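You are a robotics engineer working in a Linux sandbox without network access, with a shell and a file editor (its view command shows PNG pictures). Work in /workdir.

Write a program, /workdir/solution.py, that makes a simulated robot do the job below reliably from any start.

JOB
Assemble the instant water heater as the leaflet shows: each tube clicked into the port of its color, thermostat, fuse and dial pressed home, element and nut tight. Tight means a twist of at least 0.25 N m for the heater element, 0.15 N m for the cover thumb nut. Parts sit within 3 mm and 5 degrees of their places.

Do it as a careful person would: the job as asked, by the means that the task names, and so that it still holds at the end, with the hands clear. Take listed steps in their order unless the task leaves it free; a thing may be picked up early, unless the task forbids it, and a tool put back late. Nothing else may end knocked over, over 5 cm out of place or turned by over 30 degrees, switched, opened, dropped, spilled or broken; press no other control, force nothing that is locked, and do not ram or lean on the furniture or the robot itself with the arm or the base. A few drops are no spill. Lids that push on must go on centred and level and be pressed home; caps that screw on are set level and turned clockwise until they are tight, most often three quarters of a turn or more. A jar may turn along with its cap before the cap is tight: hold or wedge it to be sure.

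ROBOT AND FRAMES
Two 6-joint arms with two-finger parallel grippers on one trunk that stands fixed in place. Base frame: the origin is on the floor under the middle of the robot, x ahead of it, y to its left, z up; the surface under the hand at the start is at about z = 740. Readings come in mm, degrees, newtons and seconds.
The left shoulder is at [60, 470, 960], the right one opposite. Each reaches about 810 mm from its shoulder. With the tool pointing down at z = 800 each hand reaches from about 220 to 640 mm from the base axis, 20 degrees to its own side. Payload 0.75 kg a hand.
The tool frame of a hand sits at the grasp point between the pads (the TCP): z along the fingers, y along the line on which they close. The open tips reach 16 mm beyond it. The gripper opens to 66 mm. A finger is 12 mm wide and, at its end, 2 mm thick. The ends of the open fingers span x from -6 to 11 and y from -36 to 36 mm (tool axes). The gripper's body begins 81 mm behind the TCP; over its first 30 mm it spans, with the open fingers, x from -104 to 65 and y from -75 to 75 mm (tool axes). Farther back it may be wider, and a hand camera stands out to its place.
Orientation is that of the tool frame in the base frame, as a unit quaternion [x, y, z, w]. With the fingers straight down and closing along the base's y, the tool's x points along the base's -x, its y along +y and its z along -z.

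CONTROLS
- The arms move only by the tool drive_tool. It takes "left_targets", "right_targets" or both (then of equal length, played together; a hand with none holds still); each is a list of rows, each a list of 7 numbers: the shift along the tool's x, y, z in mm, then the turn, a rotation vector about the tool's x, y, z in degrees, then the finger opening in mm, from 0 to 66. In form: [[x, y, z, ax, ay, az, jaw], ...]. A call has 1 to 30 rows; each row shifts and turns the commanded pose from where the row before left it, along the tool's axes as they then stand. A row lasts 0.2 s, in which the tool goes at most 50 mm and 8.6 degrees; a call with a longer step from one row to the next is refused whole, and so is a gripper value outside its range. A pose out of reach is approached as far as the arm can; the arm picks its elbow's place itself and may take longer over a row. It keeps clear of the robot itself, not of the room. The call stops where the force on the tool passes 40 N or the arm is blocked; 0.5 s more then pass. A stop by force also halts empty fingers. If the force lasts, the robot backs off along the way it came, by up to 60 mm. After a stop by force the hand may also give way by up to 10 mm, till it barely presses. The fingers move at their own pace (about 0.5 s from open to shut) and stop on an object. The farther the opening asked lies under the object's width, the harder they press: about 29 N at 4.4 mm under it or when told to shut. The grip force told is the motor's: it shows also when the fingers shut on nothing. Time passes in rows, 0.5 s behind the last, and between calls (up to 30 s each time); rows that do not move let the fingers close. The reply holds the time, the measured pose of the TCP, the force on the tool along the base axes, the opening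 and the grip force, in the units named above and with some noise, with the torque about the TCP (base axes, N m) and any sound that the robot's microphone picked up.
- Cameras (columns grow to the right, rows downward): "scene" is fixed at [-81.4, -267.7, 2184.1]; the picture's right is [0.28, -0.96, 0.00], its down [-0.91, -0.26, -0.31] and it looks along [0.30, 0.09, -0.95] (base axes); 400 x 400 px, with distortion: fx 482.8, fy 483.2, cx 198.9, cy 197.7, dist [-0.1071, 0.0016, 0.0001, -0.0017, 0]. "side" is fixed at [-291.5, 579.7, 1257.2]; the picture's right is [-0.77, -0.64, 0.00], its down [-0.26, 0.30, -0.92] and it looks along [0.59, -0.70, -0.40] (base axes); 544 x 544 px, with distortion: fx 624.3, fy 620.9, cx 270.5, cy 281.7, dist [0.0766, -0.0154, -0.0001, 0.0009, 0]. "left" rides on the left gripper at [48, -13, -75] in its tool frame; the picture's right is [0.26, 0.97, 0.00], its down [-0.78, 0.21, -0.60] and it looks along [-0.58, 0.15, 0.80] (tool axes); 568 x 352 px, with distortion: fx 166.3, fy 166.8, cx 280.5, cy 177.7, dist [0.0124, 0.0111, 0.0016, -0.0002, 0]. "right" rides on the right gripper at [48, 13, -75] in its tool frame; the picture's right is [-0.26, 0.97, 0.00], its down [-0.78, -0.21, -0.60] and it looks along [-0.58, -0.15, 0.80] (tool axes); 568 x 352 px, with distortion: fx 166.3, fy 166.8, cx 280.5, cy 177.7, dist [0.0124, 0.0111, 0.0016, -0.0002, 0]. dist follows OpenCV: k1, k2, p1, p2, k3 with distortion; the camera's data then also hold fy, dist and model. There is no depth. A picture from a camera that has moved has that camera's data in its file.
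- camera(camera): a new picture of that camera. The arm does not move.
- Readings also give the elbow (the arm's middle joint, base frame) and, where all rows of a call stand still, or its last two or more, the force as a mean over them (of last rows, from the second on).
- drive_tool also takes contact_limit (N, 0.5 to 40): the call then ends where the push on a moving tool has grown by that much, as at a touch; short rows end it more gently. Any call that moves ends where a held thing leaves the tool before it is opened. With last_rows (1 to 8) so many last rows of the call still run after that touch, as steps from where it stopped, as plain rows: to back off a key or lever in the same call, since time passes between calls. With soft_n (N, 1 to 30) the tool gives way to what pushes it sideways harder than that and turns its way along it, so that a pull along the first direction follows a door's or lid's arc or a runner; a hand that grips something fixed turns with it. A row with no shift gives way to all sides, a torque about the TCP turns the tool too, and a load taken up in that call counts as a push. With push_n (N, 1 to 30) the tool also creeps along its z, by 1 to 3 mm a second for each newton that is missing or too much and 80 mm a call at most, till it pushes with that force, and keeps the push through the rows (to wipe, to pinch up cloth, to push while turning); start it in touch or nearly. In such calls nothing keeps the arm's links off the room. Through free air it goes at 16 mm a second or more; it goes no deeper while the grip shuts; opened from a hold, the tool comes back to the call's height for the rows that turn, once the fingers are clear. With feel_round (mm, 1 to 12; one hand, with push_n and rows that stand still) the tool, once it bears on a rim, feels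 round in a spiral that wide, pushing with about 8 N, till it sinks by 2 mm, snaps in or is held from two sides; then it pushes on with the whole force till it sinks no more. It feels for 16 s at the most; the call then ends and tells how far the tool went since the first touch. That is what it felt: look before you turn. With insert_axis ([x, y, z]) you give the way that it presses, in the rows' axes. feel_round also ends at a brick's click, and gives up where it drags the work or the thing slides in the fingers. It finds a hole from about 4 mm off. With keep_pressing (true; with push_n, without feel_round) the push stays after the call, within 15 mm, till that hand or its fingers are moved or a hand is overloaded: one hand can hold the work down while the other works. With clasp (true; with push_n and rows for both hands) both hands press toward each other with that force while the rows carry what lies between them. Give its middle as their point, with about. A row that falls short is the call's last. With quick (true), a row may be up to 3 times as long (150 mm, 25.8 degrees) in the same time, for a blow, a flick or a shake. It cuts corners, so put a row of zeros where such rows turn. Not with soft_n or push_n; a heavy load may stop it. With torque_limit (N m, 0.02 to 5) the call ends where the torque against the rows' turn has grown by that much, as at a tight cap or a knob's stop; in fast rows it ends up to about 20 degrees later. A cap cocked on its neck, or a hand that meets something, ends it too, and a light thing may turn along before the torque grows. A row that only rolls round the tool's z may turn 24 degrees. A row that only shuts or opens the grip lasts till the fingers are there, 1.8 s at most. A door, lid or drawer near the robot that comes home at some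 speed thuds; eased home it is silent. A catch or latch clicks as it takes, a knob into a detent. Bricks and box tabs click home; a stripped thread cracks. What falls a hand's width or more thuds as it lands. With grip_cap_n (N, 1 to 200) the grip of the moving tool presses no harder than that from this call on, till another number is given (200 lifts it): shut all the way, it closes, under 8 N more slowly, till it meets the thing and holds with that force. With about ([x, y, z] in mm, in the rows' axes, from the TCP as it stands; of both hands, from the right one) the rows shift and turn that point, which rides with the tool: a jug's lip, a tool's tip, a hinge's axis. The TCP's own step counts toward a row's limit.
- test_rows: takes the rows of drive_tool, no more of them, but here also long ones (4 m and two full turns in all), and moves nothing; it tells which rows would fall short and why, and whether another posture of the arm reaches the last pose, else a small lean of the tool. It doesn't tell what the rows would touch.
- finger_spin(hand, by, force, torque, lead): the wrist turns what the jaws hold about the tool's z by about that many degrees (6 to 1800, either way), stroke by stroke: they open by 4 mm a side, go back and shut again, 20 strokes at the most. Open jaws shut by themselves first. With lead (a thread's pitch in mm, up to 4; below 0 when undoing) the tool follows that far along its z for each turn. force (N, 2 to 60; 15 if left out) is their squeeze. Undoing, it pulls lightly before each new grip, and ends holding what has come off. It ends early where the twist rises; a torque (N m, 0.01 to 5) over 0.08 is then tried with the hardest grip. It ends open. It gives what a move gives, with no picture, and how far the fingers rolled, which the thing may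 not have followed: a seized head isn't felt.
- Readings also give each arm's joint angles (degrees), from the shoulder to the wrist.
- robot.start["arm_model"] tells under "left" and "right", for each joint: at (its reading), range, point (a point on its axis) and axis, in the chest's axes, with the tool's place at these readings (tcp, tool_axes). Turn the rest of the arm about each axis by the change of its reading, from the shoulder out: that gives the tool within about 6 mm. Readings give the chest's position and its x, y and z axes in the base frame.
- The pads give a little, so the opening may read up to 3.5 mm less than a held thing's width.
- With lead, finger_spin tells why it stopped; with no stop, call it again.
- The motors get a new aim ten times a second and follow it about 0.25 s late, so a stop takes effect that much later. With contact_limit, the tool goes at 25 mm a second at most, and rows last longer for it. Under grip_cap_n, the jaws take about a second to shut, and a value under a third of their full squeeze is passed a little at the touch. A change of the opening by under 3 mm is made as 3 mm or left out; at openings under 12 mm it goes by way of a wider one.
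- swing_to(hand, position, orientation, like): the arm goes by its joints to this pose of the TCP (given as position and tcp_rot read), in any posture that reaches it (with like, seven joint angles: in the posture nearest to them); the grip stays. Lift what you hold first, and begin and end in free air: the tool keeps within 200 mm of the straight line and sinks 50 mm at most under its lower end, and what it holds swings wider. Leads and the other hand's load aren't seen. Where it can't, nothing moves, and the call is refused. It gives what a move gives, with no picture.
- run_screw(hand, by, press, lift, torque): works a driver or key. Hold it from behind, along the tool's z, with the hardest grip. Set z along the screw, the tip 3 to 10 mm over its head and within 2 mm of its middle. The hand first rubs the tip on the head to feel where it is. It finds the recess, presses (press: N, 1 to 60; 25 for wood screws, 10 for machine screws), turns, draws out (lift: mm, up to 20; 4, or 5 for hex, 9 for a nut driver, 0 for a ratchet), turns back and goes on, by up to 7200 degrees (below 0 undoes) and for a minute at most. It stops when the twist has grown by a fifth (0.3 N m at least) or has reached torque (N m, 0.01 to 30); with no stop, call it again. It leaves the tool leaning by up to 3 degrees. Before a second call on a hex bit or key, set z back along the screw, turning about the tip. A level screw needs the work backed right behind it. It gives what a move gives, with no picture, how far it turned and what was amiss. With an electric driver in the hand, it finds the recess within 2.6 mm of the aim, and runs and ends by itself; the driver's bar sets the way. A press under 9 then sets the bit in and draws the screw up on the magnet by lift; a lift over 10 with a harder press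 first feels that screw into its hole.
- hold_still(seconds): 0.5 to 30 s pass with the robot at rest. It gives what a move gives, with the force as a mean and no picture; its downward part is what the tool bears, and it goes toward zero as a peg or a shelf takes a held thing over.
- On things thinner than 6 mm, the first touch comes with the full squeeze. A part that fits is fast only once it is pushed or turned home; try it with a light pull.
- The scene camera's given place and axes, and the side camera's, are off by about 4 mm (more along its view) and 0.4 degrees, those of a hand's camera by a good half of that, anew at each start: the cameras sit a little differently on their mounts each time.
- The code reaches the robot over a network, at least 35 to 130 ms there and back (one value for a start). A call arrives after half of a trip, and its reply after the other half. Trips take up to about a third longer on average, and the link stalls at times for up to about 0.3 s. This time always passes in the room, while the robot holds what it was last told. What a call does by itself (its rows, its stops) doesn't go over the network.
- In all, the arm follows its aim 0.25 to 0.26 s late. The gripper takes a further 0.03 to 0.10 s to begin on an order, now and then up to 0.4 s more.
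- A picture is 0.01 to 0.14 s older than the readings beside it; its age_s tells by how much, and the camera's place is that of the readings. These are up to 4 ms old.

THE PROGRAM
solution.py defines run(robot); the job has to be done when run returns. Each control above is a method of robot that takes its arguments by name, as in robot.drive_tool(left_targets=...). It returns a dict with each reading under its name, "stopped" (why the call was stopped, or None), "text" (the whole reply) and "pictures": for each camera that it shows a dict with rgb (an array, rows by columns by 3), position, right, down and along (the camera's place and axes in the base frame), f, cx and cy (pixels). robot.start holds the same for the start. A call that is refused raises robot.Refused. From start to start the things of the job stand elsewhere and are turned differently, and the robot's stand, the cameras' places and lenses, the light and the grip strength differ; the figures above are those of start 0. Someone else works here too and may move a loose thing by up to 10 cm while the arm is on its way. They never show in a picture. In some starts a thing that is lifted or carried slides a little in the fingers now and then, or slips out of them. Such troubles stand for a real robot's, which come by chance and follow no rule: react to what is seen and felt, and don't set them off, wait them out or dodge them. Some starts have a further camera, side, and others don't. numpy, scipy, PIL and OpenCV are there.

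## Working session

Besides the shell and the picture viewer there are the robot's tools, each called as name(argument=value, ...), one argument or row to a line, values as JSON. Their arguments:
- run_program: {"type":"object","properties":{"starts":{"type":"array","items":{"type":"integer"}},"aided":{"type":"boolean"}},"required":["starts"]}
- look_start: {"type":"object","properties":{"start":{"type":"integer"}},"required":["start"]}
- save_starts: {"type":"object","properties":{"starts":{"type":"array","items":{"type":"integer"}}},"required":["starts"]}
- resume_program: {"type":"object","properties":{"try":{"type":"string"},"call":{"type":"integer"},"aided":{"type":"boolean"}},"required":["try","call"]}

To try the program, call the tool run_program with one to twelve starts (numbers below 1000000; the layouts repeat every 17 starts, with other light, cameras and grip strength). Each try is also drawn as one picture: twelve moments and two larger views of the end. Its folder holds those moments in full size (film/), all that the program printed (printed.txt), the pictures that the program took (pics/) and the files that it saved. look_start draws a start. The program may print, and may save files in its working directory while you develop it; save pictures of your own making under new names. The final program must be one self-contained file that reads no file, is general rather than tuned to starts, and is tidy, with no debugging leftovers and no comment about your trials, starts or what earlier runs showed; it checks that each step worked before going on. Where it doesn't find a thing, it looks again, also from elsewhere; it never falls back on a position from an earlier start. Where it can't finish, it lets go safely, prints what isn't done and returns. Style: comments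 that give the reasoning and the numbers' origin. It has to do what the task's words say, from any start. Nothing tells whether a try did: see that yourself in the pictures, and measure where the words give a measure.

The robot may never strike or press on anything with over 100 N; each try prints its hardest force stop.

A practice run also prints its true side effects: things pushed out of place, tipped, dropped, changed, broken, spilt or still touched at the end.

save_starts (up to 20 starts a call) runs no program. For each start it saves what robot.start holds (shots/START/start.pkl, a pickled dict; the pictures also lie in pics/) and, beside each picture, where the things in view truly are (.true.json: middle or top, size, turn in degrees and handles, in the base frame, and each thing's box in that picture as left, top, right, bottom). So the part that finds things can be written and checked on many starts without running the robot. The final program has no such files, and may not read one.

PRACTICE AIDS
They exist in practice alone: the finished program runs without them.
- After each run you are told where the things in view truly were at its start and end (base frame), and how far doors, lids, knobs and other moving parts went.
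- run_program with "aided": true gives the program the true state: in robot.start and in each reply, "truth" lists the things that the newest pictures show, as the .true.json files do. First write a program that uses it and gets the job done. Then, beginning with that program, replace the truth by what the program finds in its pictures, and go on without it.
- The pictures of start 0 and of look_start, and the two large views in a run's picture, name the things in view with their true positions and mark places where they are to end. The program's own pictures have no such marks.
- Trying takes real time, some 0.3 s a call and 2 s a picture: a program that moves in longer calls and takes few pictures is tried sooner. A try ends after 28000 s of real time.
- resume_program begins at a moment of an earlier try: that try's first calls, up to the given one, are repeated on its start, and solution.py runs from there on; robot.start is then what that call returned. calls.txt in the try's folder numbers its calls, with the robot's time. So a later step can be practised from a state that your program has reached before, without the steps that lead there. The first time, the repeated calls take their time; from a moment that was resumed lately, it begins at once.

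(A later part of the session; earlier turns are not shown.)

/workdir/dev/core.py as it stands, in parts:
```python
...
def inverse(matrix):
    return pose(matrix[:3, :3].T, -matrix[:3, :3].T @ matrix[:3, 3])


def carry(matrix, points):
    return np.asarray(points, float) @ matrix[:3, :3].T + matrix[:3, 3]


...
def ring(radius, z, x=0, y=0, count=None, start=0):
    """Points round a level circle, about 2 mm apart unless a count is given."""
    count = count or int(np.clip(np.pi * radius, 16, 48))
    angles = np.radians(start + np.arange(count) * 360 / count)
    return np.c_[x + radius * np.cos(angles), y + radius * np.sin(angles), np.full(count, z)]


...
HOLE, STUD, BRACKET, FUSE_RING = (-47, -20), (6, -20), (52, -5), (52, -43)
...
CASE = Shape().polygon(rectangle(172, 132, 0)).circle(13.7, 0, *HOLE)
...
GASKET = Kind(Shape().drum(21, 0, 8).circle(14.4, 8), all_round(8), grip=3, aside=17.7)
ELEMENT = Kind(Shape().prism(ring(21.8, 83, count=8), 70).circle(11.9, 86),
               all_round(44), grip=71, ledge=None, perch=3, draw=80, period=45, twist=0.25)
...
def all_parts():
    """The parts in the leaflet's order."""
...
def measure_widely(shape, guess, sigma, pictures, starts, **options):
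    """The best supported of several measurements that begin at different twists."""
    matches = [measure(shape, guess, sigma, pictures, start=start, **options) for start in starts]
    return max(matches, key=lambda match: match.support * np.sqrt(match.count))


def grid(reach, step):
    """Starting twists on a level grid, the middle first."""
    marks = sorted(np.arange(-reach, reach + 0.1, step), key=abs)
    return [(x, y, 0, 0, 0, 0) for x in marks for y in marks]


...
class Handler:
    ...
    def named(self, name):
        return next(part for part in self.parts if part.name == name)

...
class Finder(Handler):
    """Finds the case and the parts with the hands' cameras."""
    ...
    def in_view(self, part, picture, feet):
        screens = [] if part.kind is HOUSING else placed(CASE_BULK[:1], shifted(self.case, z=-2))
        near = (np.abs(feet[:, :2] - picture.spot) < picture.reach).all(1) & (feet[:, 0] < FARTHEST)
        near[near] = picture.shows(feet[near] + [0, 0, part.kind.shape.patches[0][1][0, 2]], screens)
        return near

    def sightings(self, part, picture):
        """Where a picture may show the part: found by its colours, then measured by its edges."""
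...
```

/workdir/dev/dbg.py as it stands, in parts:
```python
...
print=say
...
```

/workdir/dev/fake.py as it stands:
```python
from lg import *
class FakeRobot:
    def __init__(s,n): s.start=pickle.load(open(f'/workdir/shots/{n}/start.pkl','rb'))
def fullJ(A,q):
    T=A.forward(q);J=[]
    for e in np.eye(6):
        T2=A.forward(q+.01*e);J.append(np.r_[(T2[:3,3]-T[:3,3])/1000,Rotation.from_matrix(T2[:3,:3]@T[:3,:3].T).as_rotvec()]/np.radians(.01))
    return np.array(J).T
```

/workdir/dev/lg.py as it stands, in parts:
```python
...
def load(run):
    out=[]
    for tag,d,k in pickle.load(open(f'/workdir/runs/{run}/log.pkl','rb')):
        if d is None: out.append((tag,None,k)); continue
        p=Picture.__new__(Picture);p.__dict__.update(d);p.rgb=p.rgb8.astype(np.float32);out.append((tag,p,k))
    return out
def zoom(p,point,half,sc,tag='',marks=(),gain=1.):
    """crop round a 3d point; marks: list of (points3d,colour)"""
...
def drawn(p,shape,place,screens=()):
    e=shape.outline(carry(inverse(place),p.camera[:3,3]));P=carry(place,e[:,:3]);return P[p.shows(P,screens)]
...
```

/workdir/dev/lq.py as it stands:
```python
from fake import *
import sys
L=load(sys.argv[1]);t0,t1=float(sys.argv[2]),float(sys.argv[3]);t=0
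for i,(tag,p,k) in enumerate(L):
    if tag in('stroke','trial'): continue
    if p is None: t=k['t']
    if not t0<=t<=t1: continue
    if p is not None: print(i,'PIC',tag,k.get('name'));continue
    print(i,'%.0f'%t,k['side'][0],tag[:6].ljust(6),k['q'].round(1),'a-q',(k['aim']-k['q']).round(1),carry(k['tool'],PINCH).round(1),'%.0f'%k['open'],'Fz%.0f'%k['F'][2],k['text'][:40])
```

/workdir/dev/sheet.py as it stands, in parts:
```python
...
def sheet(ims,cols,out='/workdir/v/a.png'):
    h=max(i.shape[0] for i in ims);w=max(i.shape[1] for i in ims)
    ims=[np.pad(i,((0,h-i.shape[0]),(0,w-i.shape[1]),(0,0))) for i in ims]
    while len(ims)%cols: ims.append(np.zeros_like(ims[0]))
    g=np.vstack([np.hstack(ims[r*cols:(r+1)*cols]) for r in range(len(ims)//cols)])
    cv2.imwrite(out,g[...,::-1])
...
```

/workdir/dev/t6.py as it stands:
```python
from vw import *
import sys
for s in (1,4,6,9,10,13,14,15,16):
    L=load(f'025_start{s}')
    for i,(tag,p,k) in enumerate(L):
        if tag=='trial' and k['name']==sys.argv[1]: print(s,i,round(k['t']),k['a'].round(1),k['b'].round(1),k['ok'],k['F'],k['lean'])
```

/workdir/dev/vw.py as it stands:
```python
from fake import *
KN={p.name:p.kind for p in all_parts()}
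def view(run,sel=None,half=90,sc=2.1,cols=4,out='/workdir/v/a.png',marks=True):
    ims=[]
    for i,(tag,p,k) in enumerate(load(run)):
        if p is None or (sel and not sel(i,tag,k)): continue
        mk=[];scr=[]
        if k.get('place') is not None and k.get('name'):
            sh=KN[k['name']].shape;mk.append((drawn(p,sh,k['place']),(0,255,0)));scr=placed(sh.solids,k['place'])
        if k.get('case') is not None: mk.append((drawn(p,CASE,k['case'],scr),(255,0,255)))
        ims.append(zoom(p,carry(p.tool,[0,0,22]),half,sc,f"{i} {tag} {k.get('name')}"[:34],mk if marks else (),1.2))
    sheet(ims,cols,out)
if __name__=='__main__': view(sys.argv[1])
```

View /workdir/v/a.png

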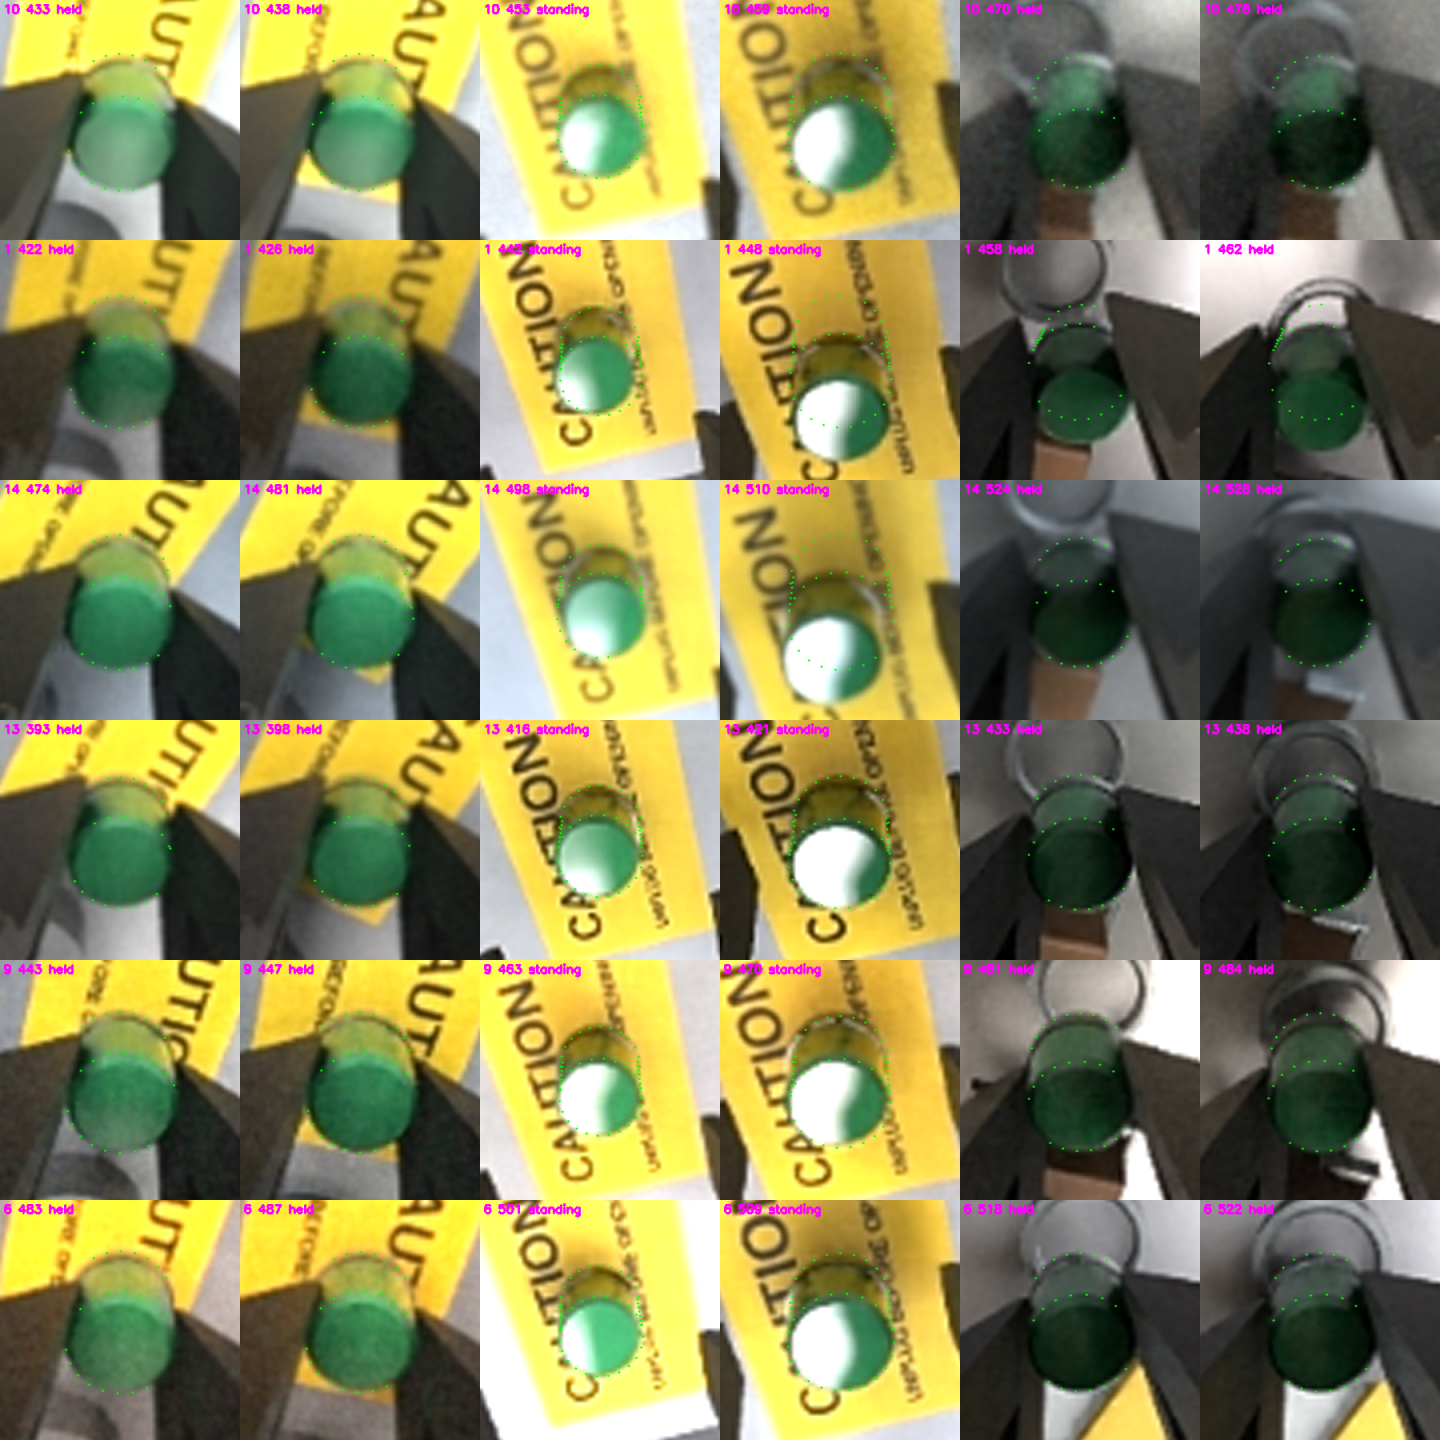

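```bash
cd /workdir/dev && cat > t9.py <<'E'
from vw import *
for s in (1,2,4,6,9,10,13,14,15,16):
    L=load(f'025_start{s}');out=[];name=''
    for i,(tag,p,k) in enumerate(L):
        if tag=='trial': name=k['name'];n=0
        if tag=='ease' and name:
            n+=1
            if 'snap' in k['text']: out.append(f"{name[:4]}:{n}:{k['F'][2]:.0f}")
        if p is None and tag!='ease' and 'snap' in k.get('text',''): out.append(f"{name[:4]}:{tag}")
    print(s,*out)
ims=[]
for s in (2,4,6,9,10,13,15,16):
    L=load(f'025_start{s}')
    for i,(tag,p,k) in enumerate(L):
        if (tag=='lost' and k['name'] in('element','cover','gasket') or tag=='lost' and s==6 and k['name']=='fuse') or tag=='caselost' and s==2 or (tag=='unseated' and k['name']=='gasket'):
            mk=[]
            if 'place' in k: mk.append((drawn(p,KN[k['name']].shape,k['place']),(0,255,0)))
            if 'case' in k: mk.append((drawn(p,CASE,k['case']),(255,0,255)))
            ims.append(zoom(p,carry(k['place'],[0,0,KN[k['name']].top/2]) if 'place' in k else carry(p.tool,[0,0,22]),75 if k.get('name') not in('cover',None) else 150,2 if k.get('name') not in('cover',None) else 1,f"{s} {i} {tag} {k.get('name')}",mk,1.3))
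sheet(ims,6,'/workdir/v/a.png')
E
python3 t9.py
```

```text
1 ther:3:24
2
4 ther:2:16 fuse:2:17 dial:3:18 blue:3:16 whit:2:13 red :2:13
6 ther:3:23 fuse:3:20
9 ther:3:21 fuse:2:17
10 ther:3:19
13 ther:3:21 fuse:4:24
14 ther:3:22 fuse:3:20
15 ther:3:23 fuse:1:14
16 ther:2:20 fuse:1:11
```

View /workdir/v/a.png

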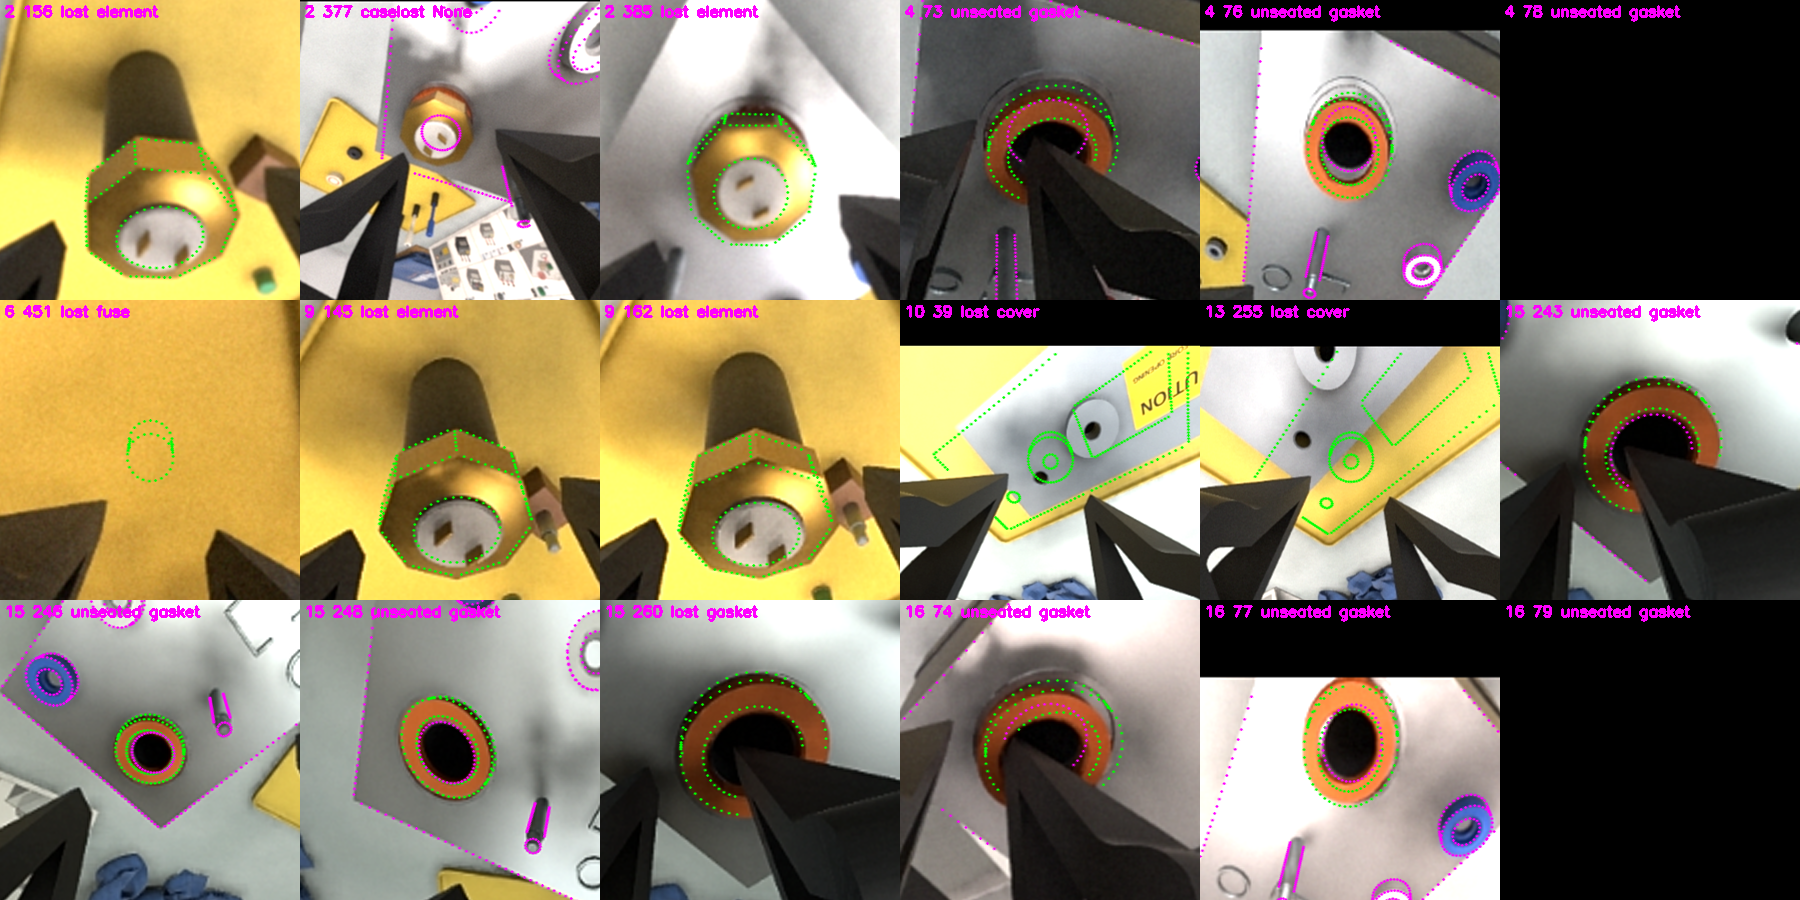

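```bash
cd /workdir/dev && python3 t6.py gasket; cat > t10.py <<'E'
from vw import *
ims=[]
for s in (4,15,16,9):
    L=load(f'025_start{s}')
    first=[i for i,(tag,p,k) in enumerate(L) if tag=='trial' and k['name']=='gasket'][0]
    S=[(i,tag,p,k) for i,(tag,p,k) in enumerate(L[:first+12]) if p is not None and k.get('name')=='gasket'][:5]
    for i,tag,p,k in S:
        mk=[(drawn(p,GASKET.shape,k['place']),(0,255,0))]
        if 'case' in k: mk.append((carry(k['case'],ring(23,3,*HOLE)),(255,0,255)))
        ims.append(zoom(p,carry(k['place'],[0,0,4]),60,3,f"{s} {i} {tag}",mk,1.4))
        T=inverse(p.tool)@k['place']
        print(s,i,tag,k['place'][:3,3].round(1),'in tool',T[:3,3].round(1),T[:2,2].round(2),'open',p.opening)
sheet(ims,5,'/workdir/v/a.png')
E
python3 t10.py; python3 lq.py 025_start4 170 196 | cut -c1-150
```

```text
1 62 170 [-0.4  0.1  4.3] [0.1 0.2 0.3] True 2.2 0
4 69 191 [ 1.8 -0.2  6.2] [1.4 1.3 1.1] True 7.6 9
4 110 257 [-0.8 -0.5  7.7] [-0.  -0.5  0.6] True 6.0 0
6 143 325 [-0.7 -0.5  6.9] [ 0.6 -0.3  1.6] True 0.0 0
9 133 294 [0.5 0.5 6.1] [ 1.1 -0.5  0.6] True 0.7 0
10 152 346 [-1.3  0.   5.5] [-0.8 -0.1  0.1] True 1.4 0
13 66 191 [-1.9 -0.9  4.4] [-2.  -0.1 -0.1] True 2.0 0
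14 179 476 [-0.9  1.4  6. ] [ 0.2  1.1 -0.5] True 2.3 0
15 239 673 [-0.2  0.1  5.7] [0.7 2.6 1.4] True 6.6 0
15 292 753 [0.4 0.2 5.5] [0.2 0.8 2.1] False 3.0 0
15 306 771 [ 0.  -0.4  4.3] [-0.5  0.5  1.1] True 4.3 0
16 70 195 [1.  0.1 6.2] [-0.5  0.3  1.1] True -1.3 0
16 106 254 [-0.2  0.1  7.5] [1.1 0.5 0.2] True 3.7 0
4 39 standing [332.1 268.6 744. ] in tool [26.7 17.3 44.3] [-0.23  0.01] open 26.1
4 46 standing [331.9 268.8 744.7] in tool [ 9.9 17.  23.1] [-0.17  0.01] open 26.1
4 56 held [394.8 -32.1 901.2] in tool [ 5.  16.7 19. ] [-0.15 -0.  ] open 7.6
4 62 held [394.2 -32.  889.2] in tool [ 5.2 16.4 18.3] [-0.15  0.  ] open 7.6
4 73 unseated [396.5 -31.1 881.6] in tool [ 3.7 17.2 24.6] [-0.13 -0.  ] open 18.5
15 175 standing [322.  205.5 744. ] in tool [22.1 17.7 46.5] [-0.07 -0.  ] open 26.2
15 182 standing [322.2 205.5 742.9] in tool [ 8.2 16.7 22.2] [-0.01 -0.  ] open 26.2
15 191 held [110.3  30.1 889.3] in tool [ 2.  17.4 18.1] [ 0.02 -0.01] open 7.2
15 197 held [108.8  30.7 879.1] in tool [ 2.  17.4 18. ] [ 0.01 -0.01] open 7.2
15 213 standing [109.6  36.4 869.9] in tool [ 3.  18.8 49.2] [-0.06 -0.01] open 25.9
16 43 standing [309.2 238.2 744. ] in tool [20.9 24.7 45.7] [-0.08 -0.02] open 26.1
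16 49 standing [308.9 238.  744.2] in tool [ 6.7 20.2 22.6] [-0.01 -0.01] open 26.1
16 57 held [345.3 -44.9 901.3] in tool [ 4.2 17.1 20.4] [-0.01  0.01] open 7.4
16 63 held [344.2 -42.6 890.4] in tool [ 4.3 17.  20.3] [-0.01  0.01] open 7.4
16 74 unseated [347.5 -43.4 881.7] in tool [ 6.1 23.6 23.7] [-0.   -0.01] open 18.3
9 64 standing [361.7 202.9 744. ] in tool [22.6 18.9 47.6] [-0.07 -0.  ] open 26.0
9 72 standing [361.6 202.7 742.6] in tool [ 4.  17.8 21.9] [0.01 0.  ] open 26.0
9 80 held [106.6  29.9 888.7] in tool [ 3.9 17.2 18.9] [0.02 0.  ] open 7.2
9 86 held [108.1  27.3 879.2] in tool [ 3.9 17.2 18.8] [0.02 0.  ] open 7.2
9 102 standing [108.2  35.4 869.9] in tool [ 5.7 18.4 49.5] [-0.06 -0.01] open 26.0
54 171 l follow [-58.   45.8  35.2   0.3  83.7   1.9] a-q [-0.1 -1.1 -0.8 -0.1  0.1  0.1] [382.2 -43.2 967. ] 8 Fz3 
55 173 l follow [-58.   51.7  35.3   0.3  84.1   2. ] a-q [-0.1 -1.2 -0.8 -0.1 -0.2 -0. ] [380.2 -39.7 904. ] 8 Fz-4 
56 PIC held gasket
57 175 l dip    [-58.   52.9  36.3   0.2  82.8   1.9] a-q [-0.1 -0.  -1.8  0.   1.   0.1] [379.9 -39.5 886.1] 8 Fz3 
58 176 l dip    [-58.   52.4  35.6   0.2  83.5   1.9] a-q [-0.1 -2.2 -1.2 -0.   0.3  0.1] [380.  -39.9 895.4] 8 Fz-4 
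59 177 l dip    [-58.   52.5  35.5   0.3  83.5   1.9] a-q [-0.1 -0.7 -1.  -0.1  0.3  0.1] [380.6 -40.2 895.6] 8 Fz1 
60 178 l dip    [-58.   52.5  35.6   0.3  83.4   1.9] a-q [-0.1 -0.4 -1.2 -0.1  0.5  0.2] [380.4 -40.4 894.7] 8 Fz2 
61 179 l dip    [-58.   52.3  36.4   0.3  82.8   1.9] a-q [-0.1 -0.1 -2.  -0.1  1.   0.2] [380.1 -39.7 891.7] 8 Fz1 
62 PIC held gasket
63 181 l nudge  [-58.1  52.9  35.4   0.6  84.1   2. ] a-q [-0.  -0.7 -0.9 -0.  -0.1  0.1] [379.8 -38.  890.7] 8 Fz0 
64 183 l nudge  [-58.   52.9  35.5   0.5  83.5   2.3] a-q [-0.1 -0.7 -1.   0.  -0.1 -0.1] [381.2 -39.4 890.7] 8 Fz-2 
65 184 l nudge  [-58.   53.2  34.9   0.4  83.    2.2] a-q [-0.1 -1.  -0.5  0.1  0.1 -0.1] [382.5 -42.5 891.1] 7 Fz3 
66 185 l dip    [-58.   53.1  35.4   0.4  82.8   2.2] a-q [-0.1 -0.6 -1.   0.1  0.2 -0.1] [382.1 -41.5 889. ] 7 Fz-1 
67 187 l dip    [-58.   53.5  35.6   0.6  82.7   2.2] a-q [-0.1 -0.3 -1.2 -0.1  0.4 -0.1] [382.1 -40.8 884.5] 8 Fz3 
68 191 l circle [-58.   53.4  35.8   0.8  82.5   2.1] a-q [-0.1 -0.3 -1.3 -0.2  0.6 -0.1] [383.1 -40.4 883.9] 8 Fz8 
70 192 l ease   [-58.   53.4  35.9   0.7  82.3   2.1] a-q [-0.  -1.3 -0.9  0.   0.3 -0. ] [383.2 -40.8 884. ] 8 Fz1 
71 194 l grip   [-58.   53.4  35.9   0.7  82.3   2.1] a-q [-0.  -1.3 -0.9  0.   0.3 -0. ] [383.2 -40.8 884. ] 18 Fz0 
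72 196 l follow [-58.   53.4  33.4   0.8  84.7   2.2] a-q [ 0.  -1.2 -1.2 -0.1  0.4  0. ] [383.2 -40.8 896.9] 18 Fz-1 
73 PIC unseated gasket
```

View /workdir/v/a.png

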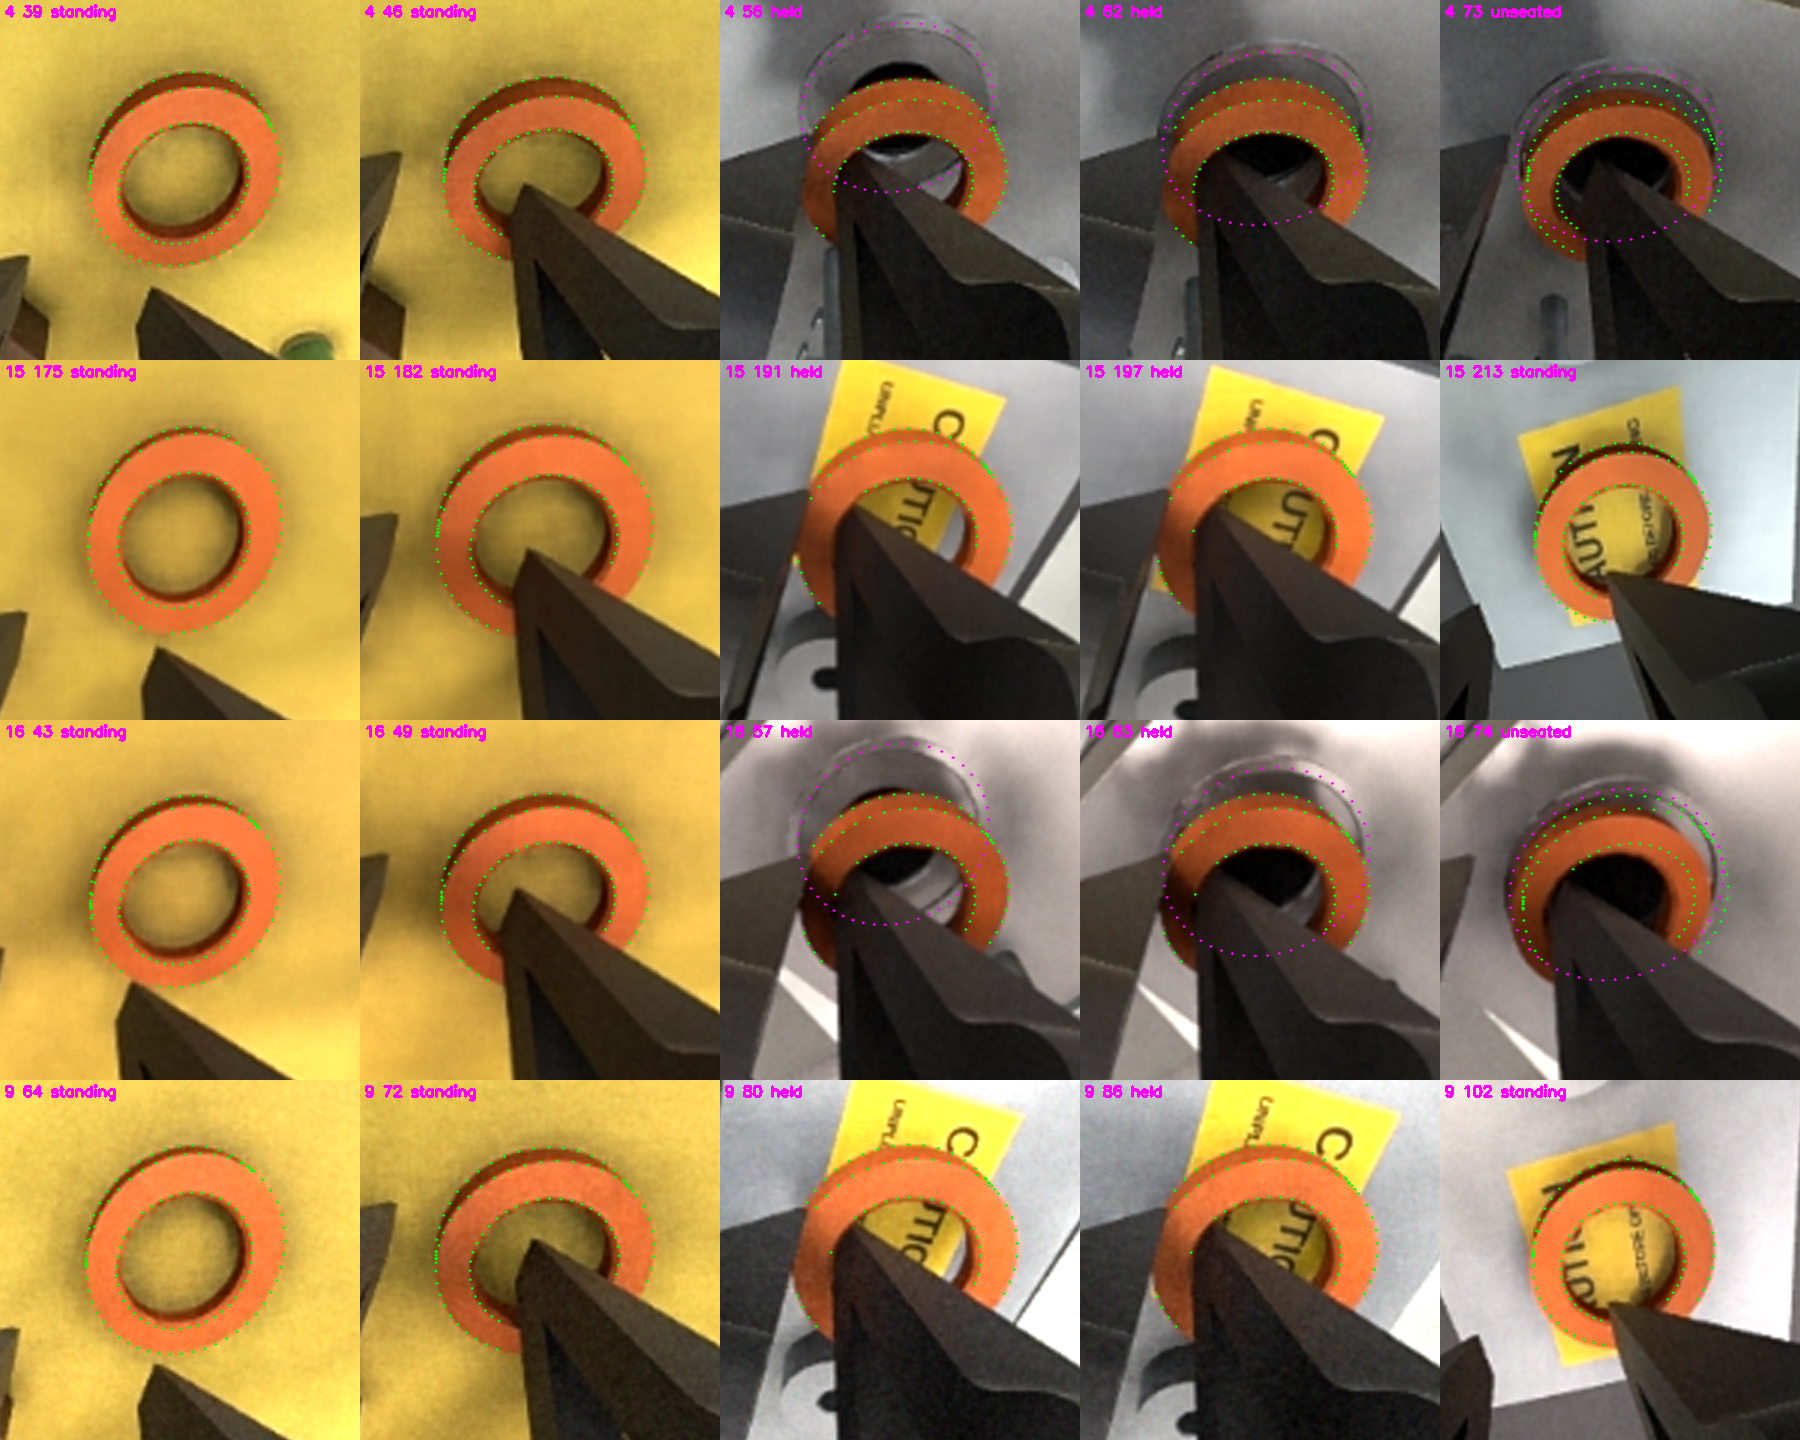

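```bash
cd /workdir/dev && cat > t11.py <<'E'
from fs import *
for s in (1,2,4,6,9,10,13,14,15,16):
    L=load(f'025_start{s}');out=[]
    for i,(tag,p,k) in enumerate(L):
        if tag in('lost','standing') and k['name']=='element':
            r=[]
            for sig in ((8,8,0,0,0,8),(8,8,3,0,0,8),(8,8,3,1.5,1.5,8)):
                m=measure_widely(ELEMENT.shape,k['place'],sig,[p],grid(4,4));r.append('%.2f/%.0f'%(m.support,m.place[2,3]-k['place'][2,3]))
            out.append(tag[0]+str(int(k['place'][2,3]))+' '+' '.join(r))
    print(s,' | '.join(out))
L=load('025_start10')
F=[(i,p,k) for i,(tag,p,k) in enumerate(L) if tag=='find' and len(k['sought'])>1 and i>600][:16]
H=Finder.__new__(Finder);H.parts=all_parts();H.case=F[0][2]['case'];H.part=None
ims=[]
for i,p,k in F:
    S=H.sightings(H.named('cover'),p);v=H.in_view(H.named('cover'),p,np.array([[110,-20,833.]]))
    print(i,p.spot,v,[(round(float(x.score),2),*x.place[:3,3].round().astype(int).tolist()) for x in S[:3]])
    if p.spot[0]<200: ims.append(p.rgb8)
cv2.imwrite('/workdir/v/a.png',np.hstack(ims)[...,::-1])
E
python3 t11.py
```

```text
1 s747 0.89/0 0.93/1 0.93/1 | s747 0.89/0 0.93/0 0.93/0 | s747 0.88/0 0.92/1 0.94/1 | s747 0.84/0 0.87/0 0.90/0 | s823 0.87/-0 0.87/-0 0.87/-0 | s823 0.89/-0 0.90/-0 0.89/-0
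2 s747 0.60/0 0.83/2 0.83/2 | l747 0.55/0 0.88/1 0.88/1 | s747 0.58/0 0.82/2 0.83/2 | s747 0.56/0 0.86/1 0.85/1 | s823 0.74/-0 0.79/-0 0.79/-0 | s823 0.81/-0 0.79/-0 0.83/-0 | l823 0.48/0 0.66/-4 0.74/-4
4 s747 0.96/0 0.94/1 0.94/1 | s747 0.90/0 0.93/1 0.94/1 | s823 0.87/0 0.86/0 0.89/0 | s823 0.92/-0 0.91/-0 0.93/0
6 s747 0.96/0 0.93/1 0.93/1 | s747 0.91/0 0.91/1 0.91/1 | s822 0.87/0 0.87/1 0.86/1 | s822 0.89/-0 0.89/0 0.89/0
9 s747 0.56/0 0.86/3 0.87/3 | l747 0.53/-0 0.86/2 0.87/2 | s747 0.56/0 0.88/3 0.89/3 | l747 0.54/0 0.93/3 0.91/3 | s747 0.55/0 0.91/3 0.90/3 | s747 0.56/0 0.90/2 0.91/2 | s823 0.92/0 0.91/0 0.94/0 | s823 0.91/-0 0.92/-0 0.92/-0
10 s747 0.75/0 0.82/1 0.84/1 | s747 0.68/0 0.87/1 0.87/1 | s823 0.76/-0 0.74/-0 0.86/0 | s823 0.74/0 0.72/-0 0.72/-0
13 s747 0.91/0 0.91/1 0.92/1 | s747 0.90/0 0.90/0 0.91/0 | s823 0.87/0 0.86/0 0.85/0 | s823 0.90/0 0.90/0 0.91/0
14 s747 0.87/0 0.86/0 0.85/1 | s747 0.80/0 0.82/0 0.81/0 | s822 0.71/0 0.71/-0 0.77/0 | s822 0.84/0 0.84/-0 0.85/-0
15 s747 0.91/0 0.91/0 0.91/0 | s747 0.91/0 0.91/0 0.92/0 | s823 0.94/0 0.95/0 0.95/1 | s823 0.91/0 0.91/0 0.90/0
16 s747 0.92/0 0.93/1 0.92/1 | s747 0.91/0 0.93/1 0.92/1 | s823 0.89/-0 0.90/-0 0.91/-0 | s823 0.92/-0 0.93/-1 0.95/-0
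671 [ 330. -450.] [False] [(0.2, 413, -263, 744), (0.21, 237, -554, 744), (0.21, 242, -496, 744)]
673 [ 480. -450.] [False] [(0.23, 440, -252, 744), (0.25, 520, -524, 744), (0.22, 498, -530, 744)]
675 [ 480. -300.] [False] [(0.25, 432, -143, 880), (0.18, 528, -424, 744), (0.19, 429, -455, 744)]
677 [ 330. -300.] [False] [(0.26, 412, -242, 744), (0.26, 425, -228, 744), (0.18, 223, -273, 744)]
680 [330. 150.] [False] [(0.26, 406, -6, 744), (0.26, 383, 5, 744), (0.16, 235, 147, 744)]
682 [480. 150.] [False] [(0.23, 393, -10, 744), (0.18, 420, -7, 744)]
684 [480. 300.] [False] []
686 [330. 300.] [False] [(0.22, 231, 227, 744), (0.16, 232, 181, 744), (0.18, 233, 241, 744)]
689 [330.   0.] [False] [(0.3, 380, -26, 744), (0.31, 375, -127, 880), (0.28, 365, -61, 744)]
691 [480.   0.] [False] [(0.26, 416, -79, 880), (0.22, 456, -70, 880), (0.19, 445, -111, 880)]
693 [ 480. -150.] [False] [(0.22, 447, -278, 744), (0.22, 514, -268, 744), (0.21, 467, -257, 744)]
695 [ 330. -150.] [False] [(0.34, 394, -135, 880), (0.29, 352, -181, 880), (0.31, 366, -172, 880)]
697 [ 330. -600.] [False] [(0.18, 234, -566, 744), (0.17, 414, -481, 744), (0.12, 409, -438, 744)]
699 [ 170. -150.] [False] [(0.3, 191, -31, 833), (0.32, 209, 31, 744), (0.3, 209, 34, 744)]
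701 [170.   0.] [ True] [(0.62, 110, -22, 833), (0.31, 363, -35, 744), (0.31, 193, 72, 833)]
704 [170. 150.] [False] [(0.37, 356, 37, 744), (0.3, 353, 10, 744), (0.21, 202, 279, 744)]
```

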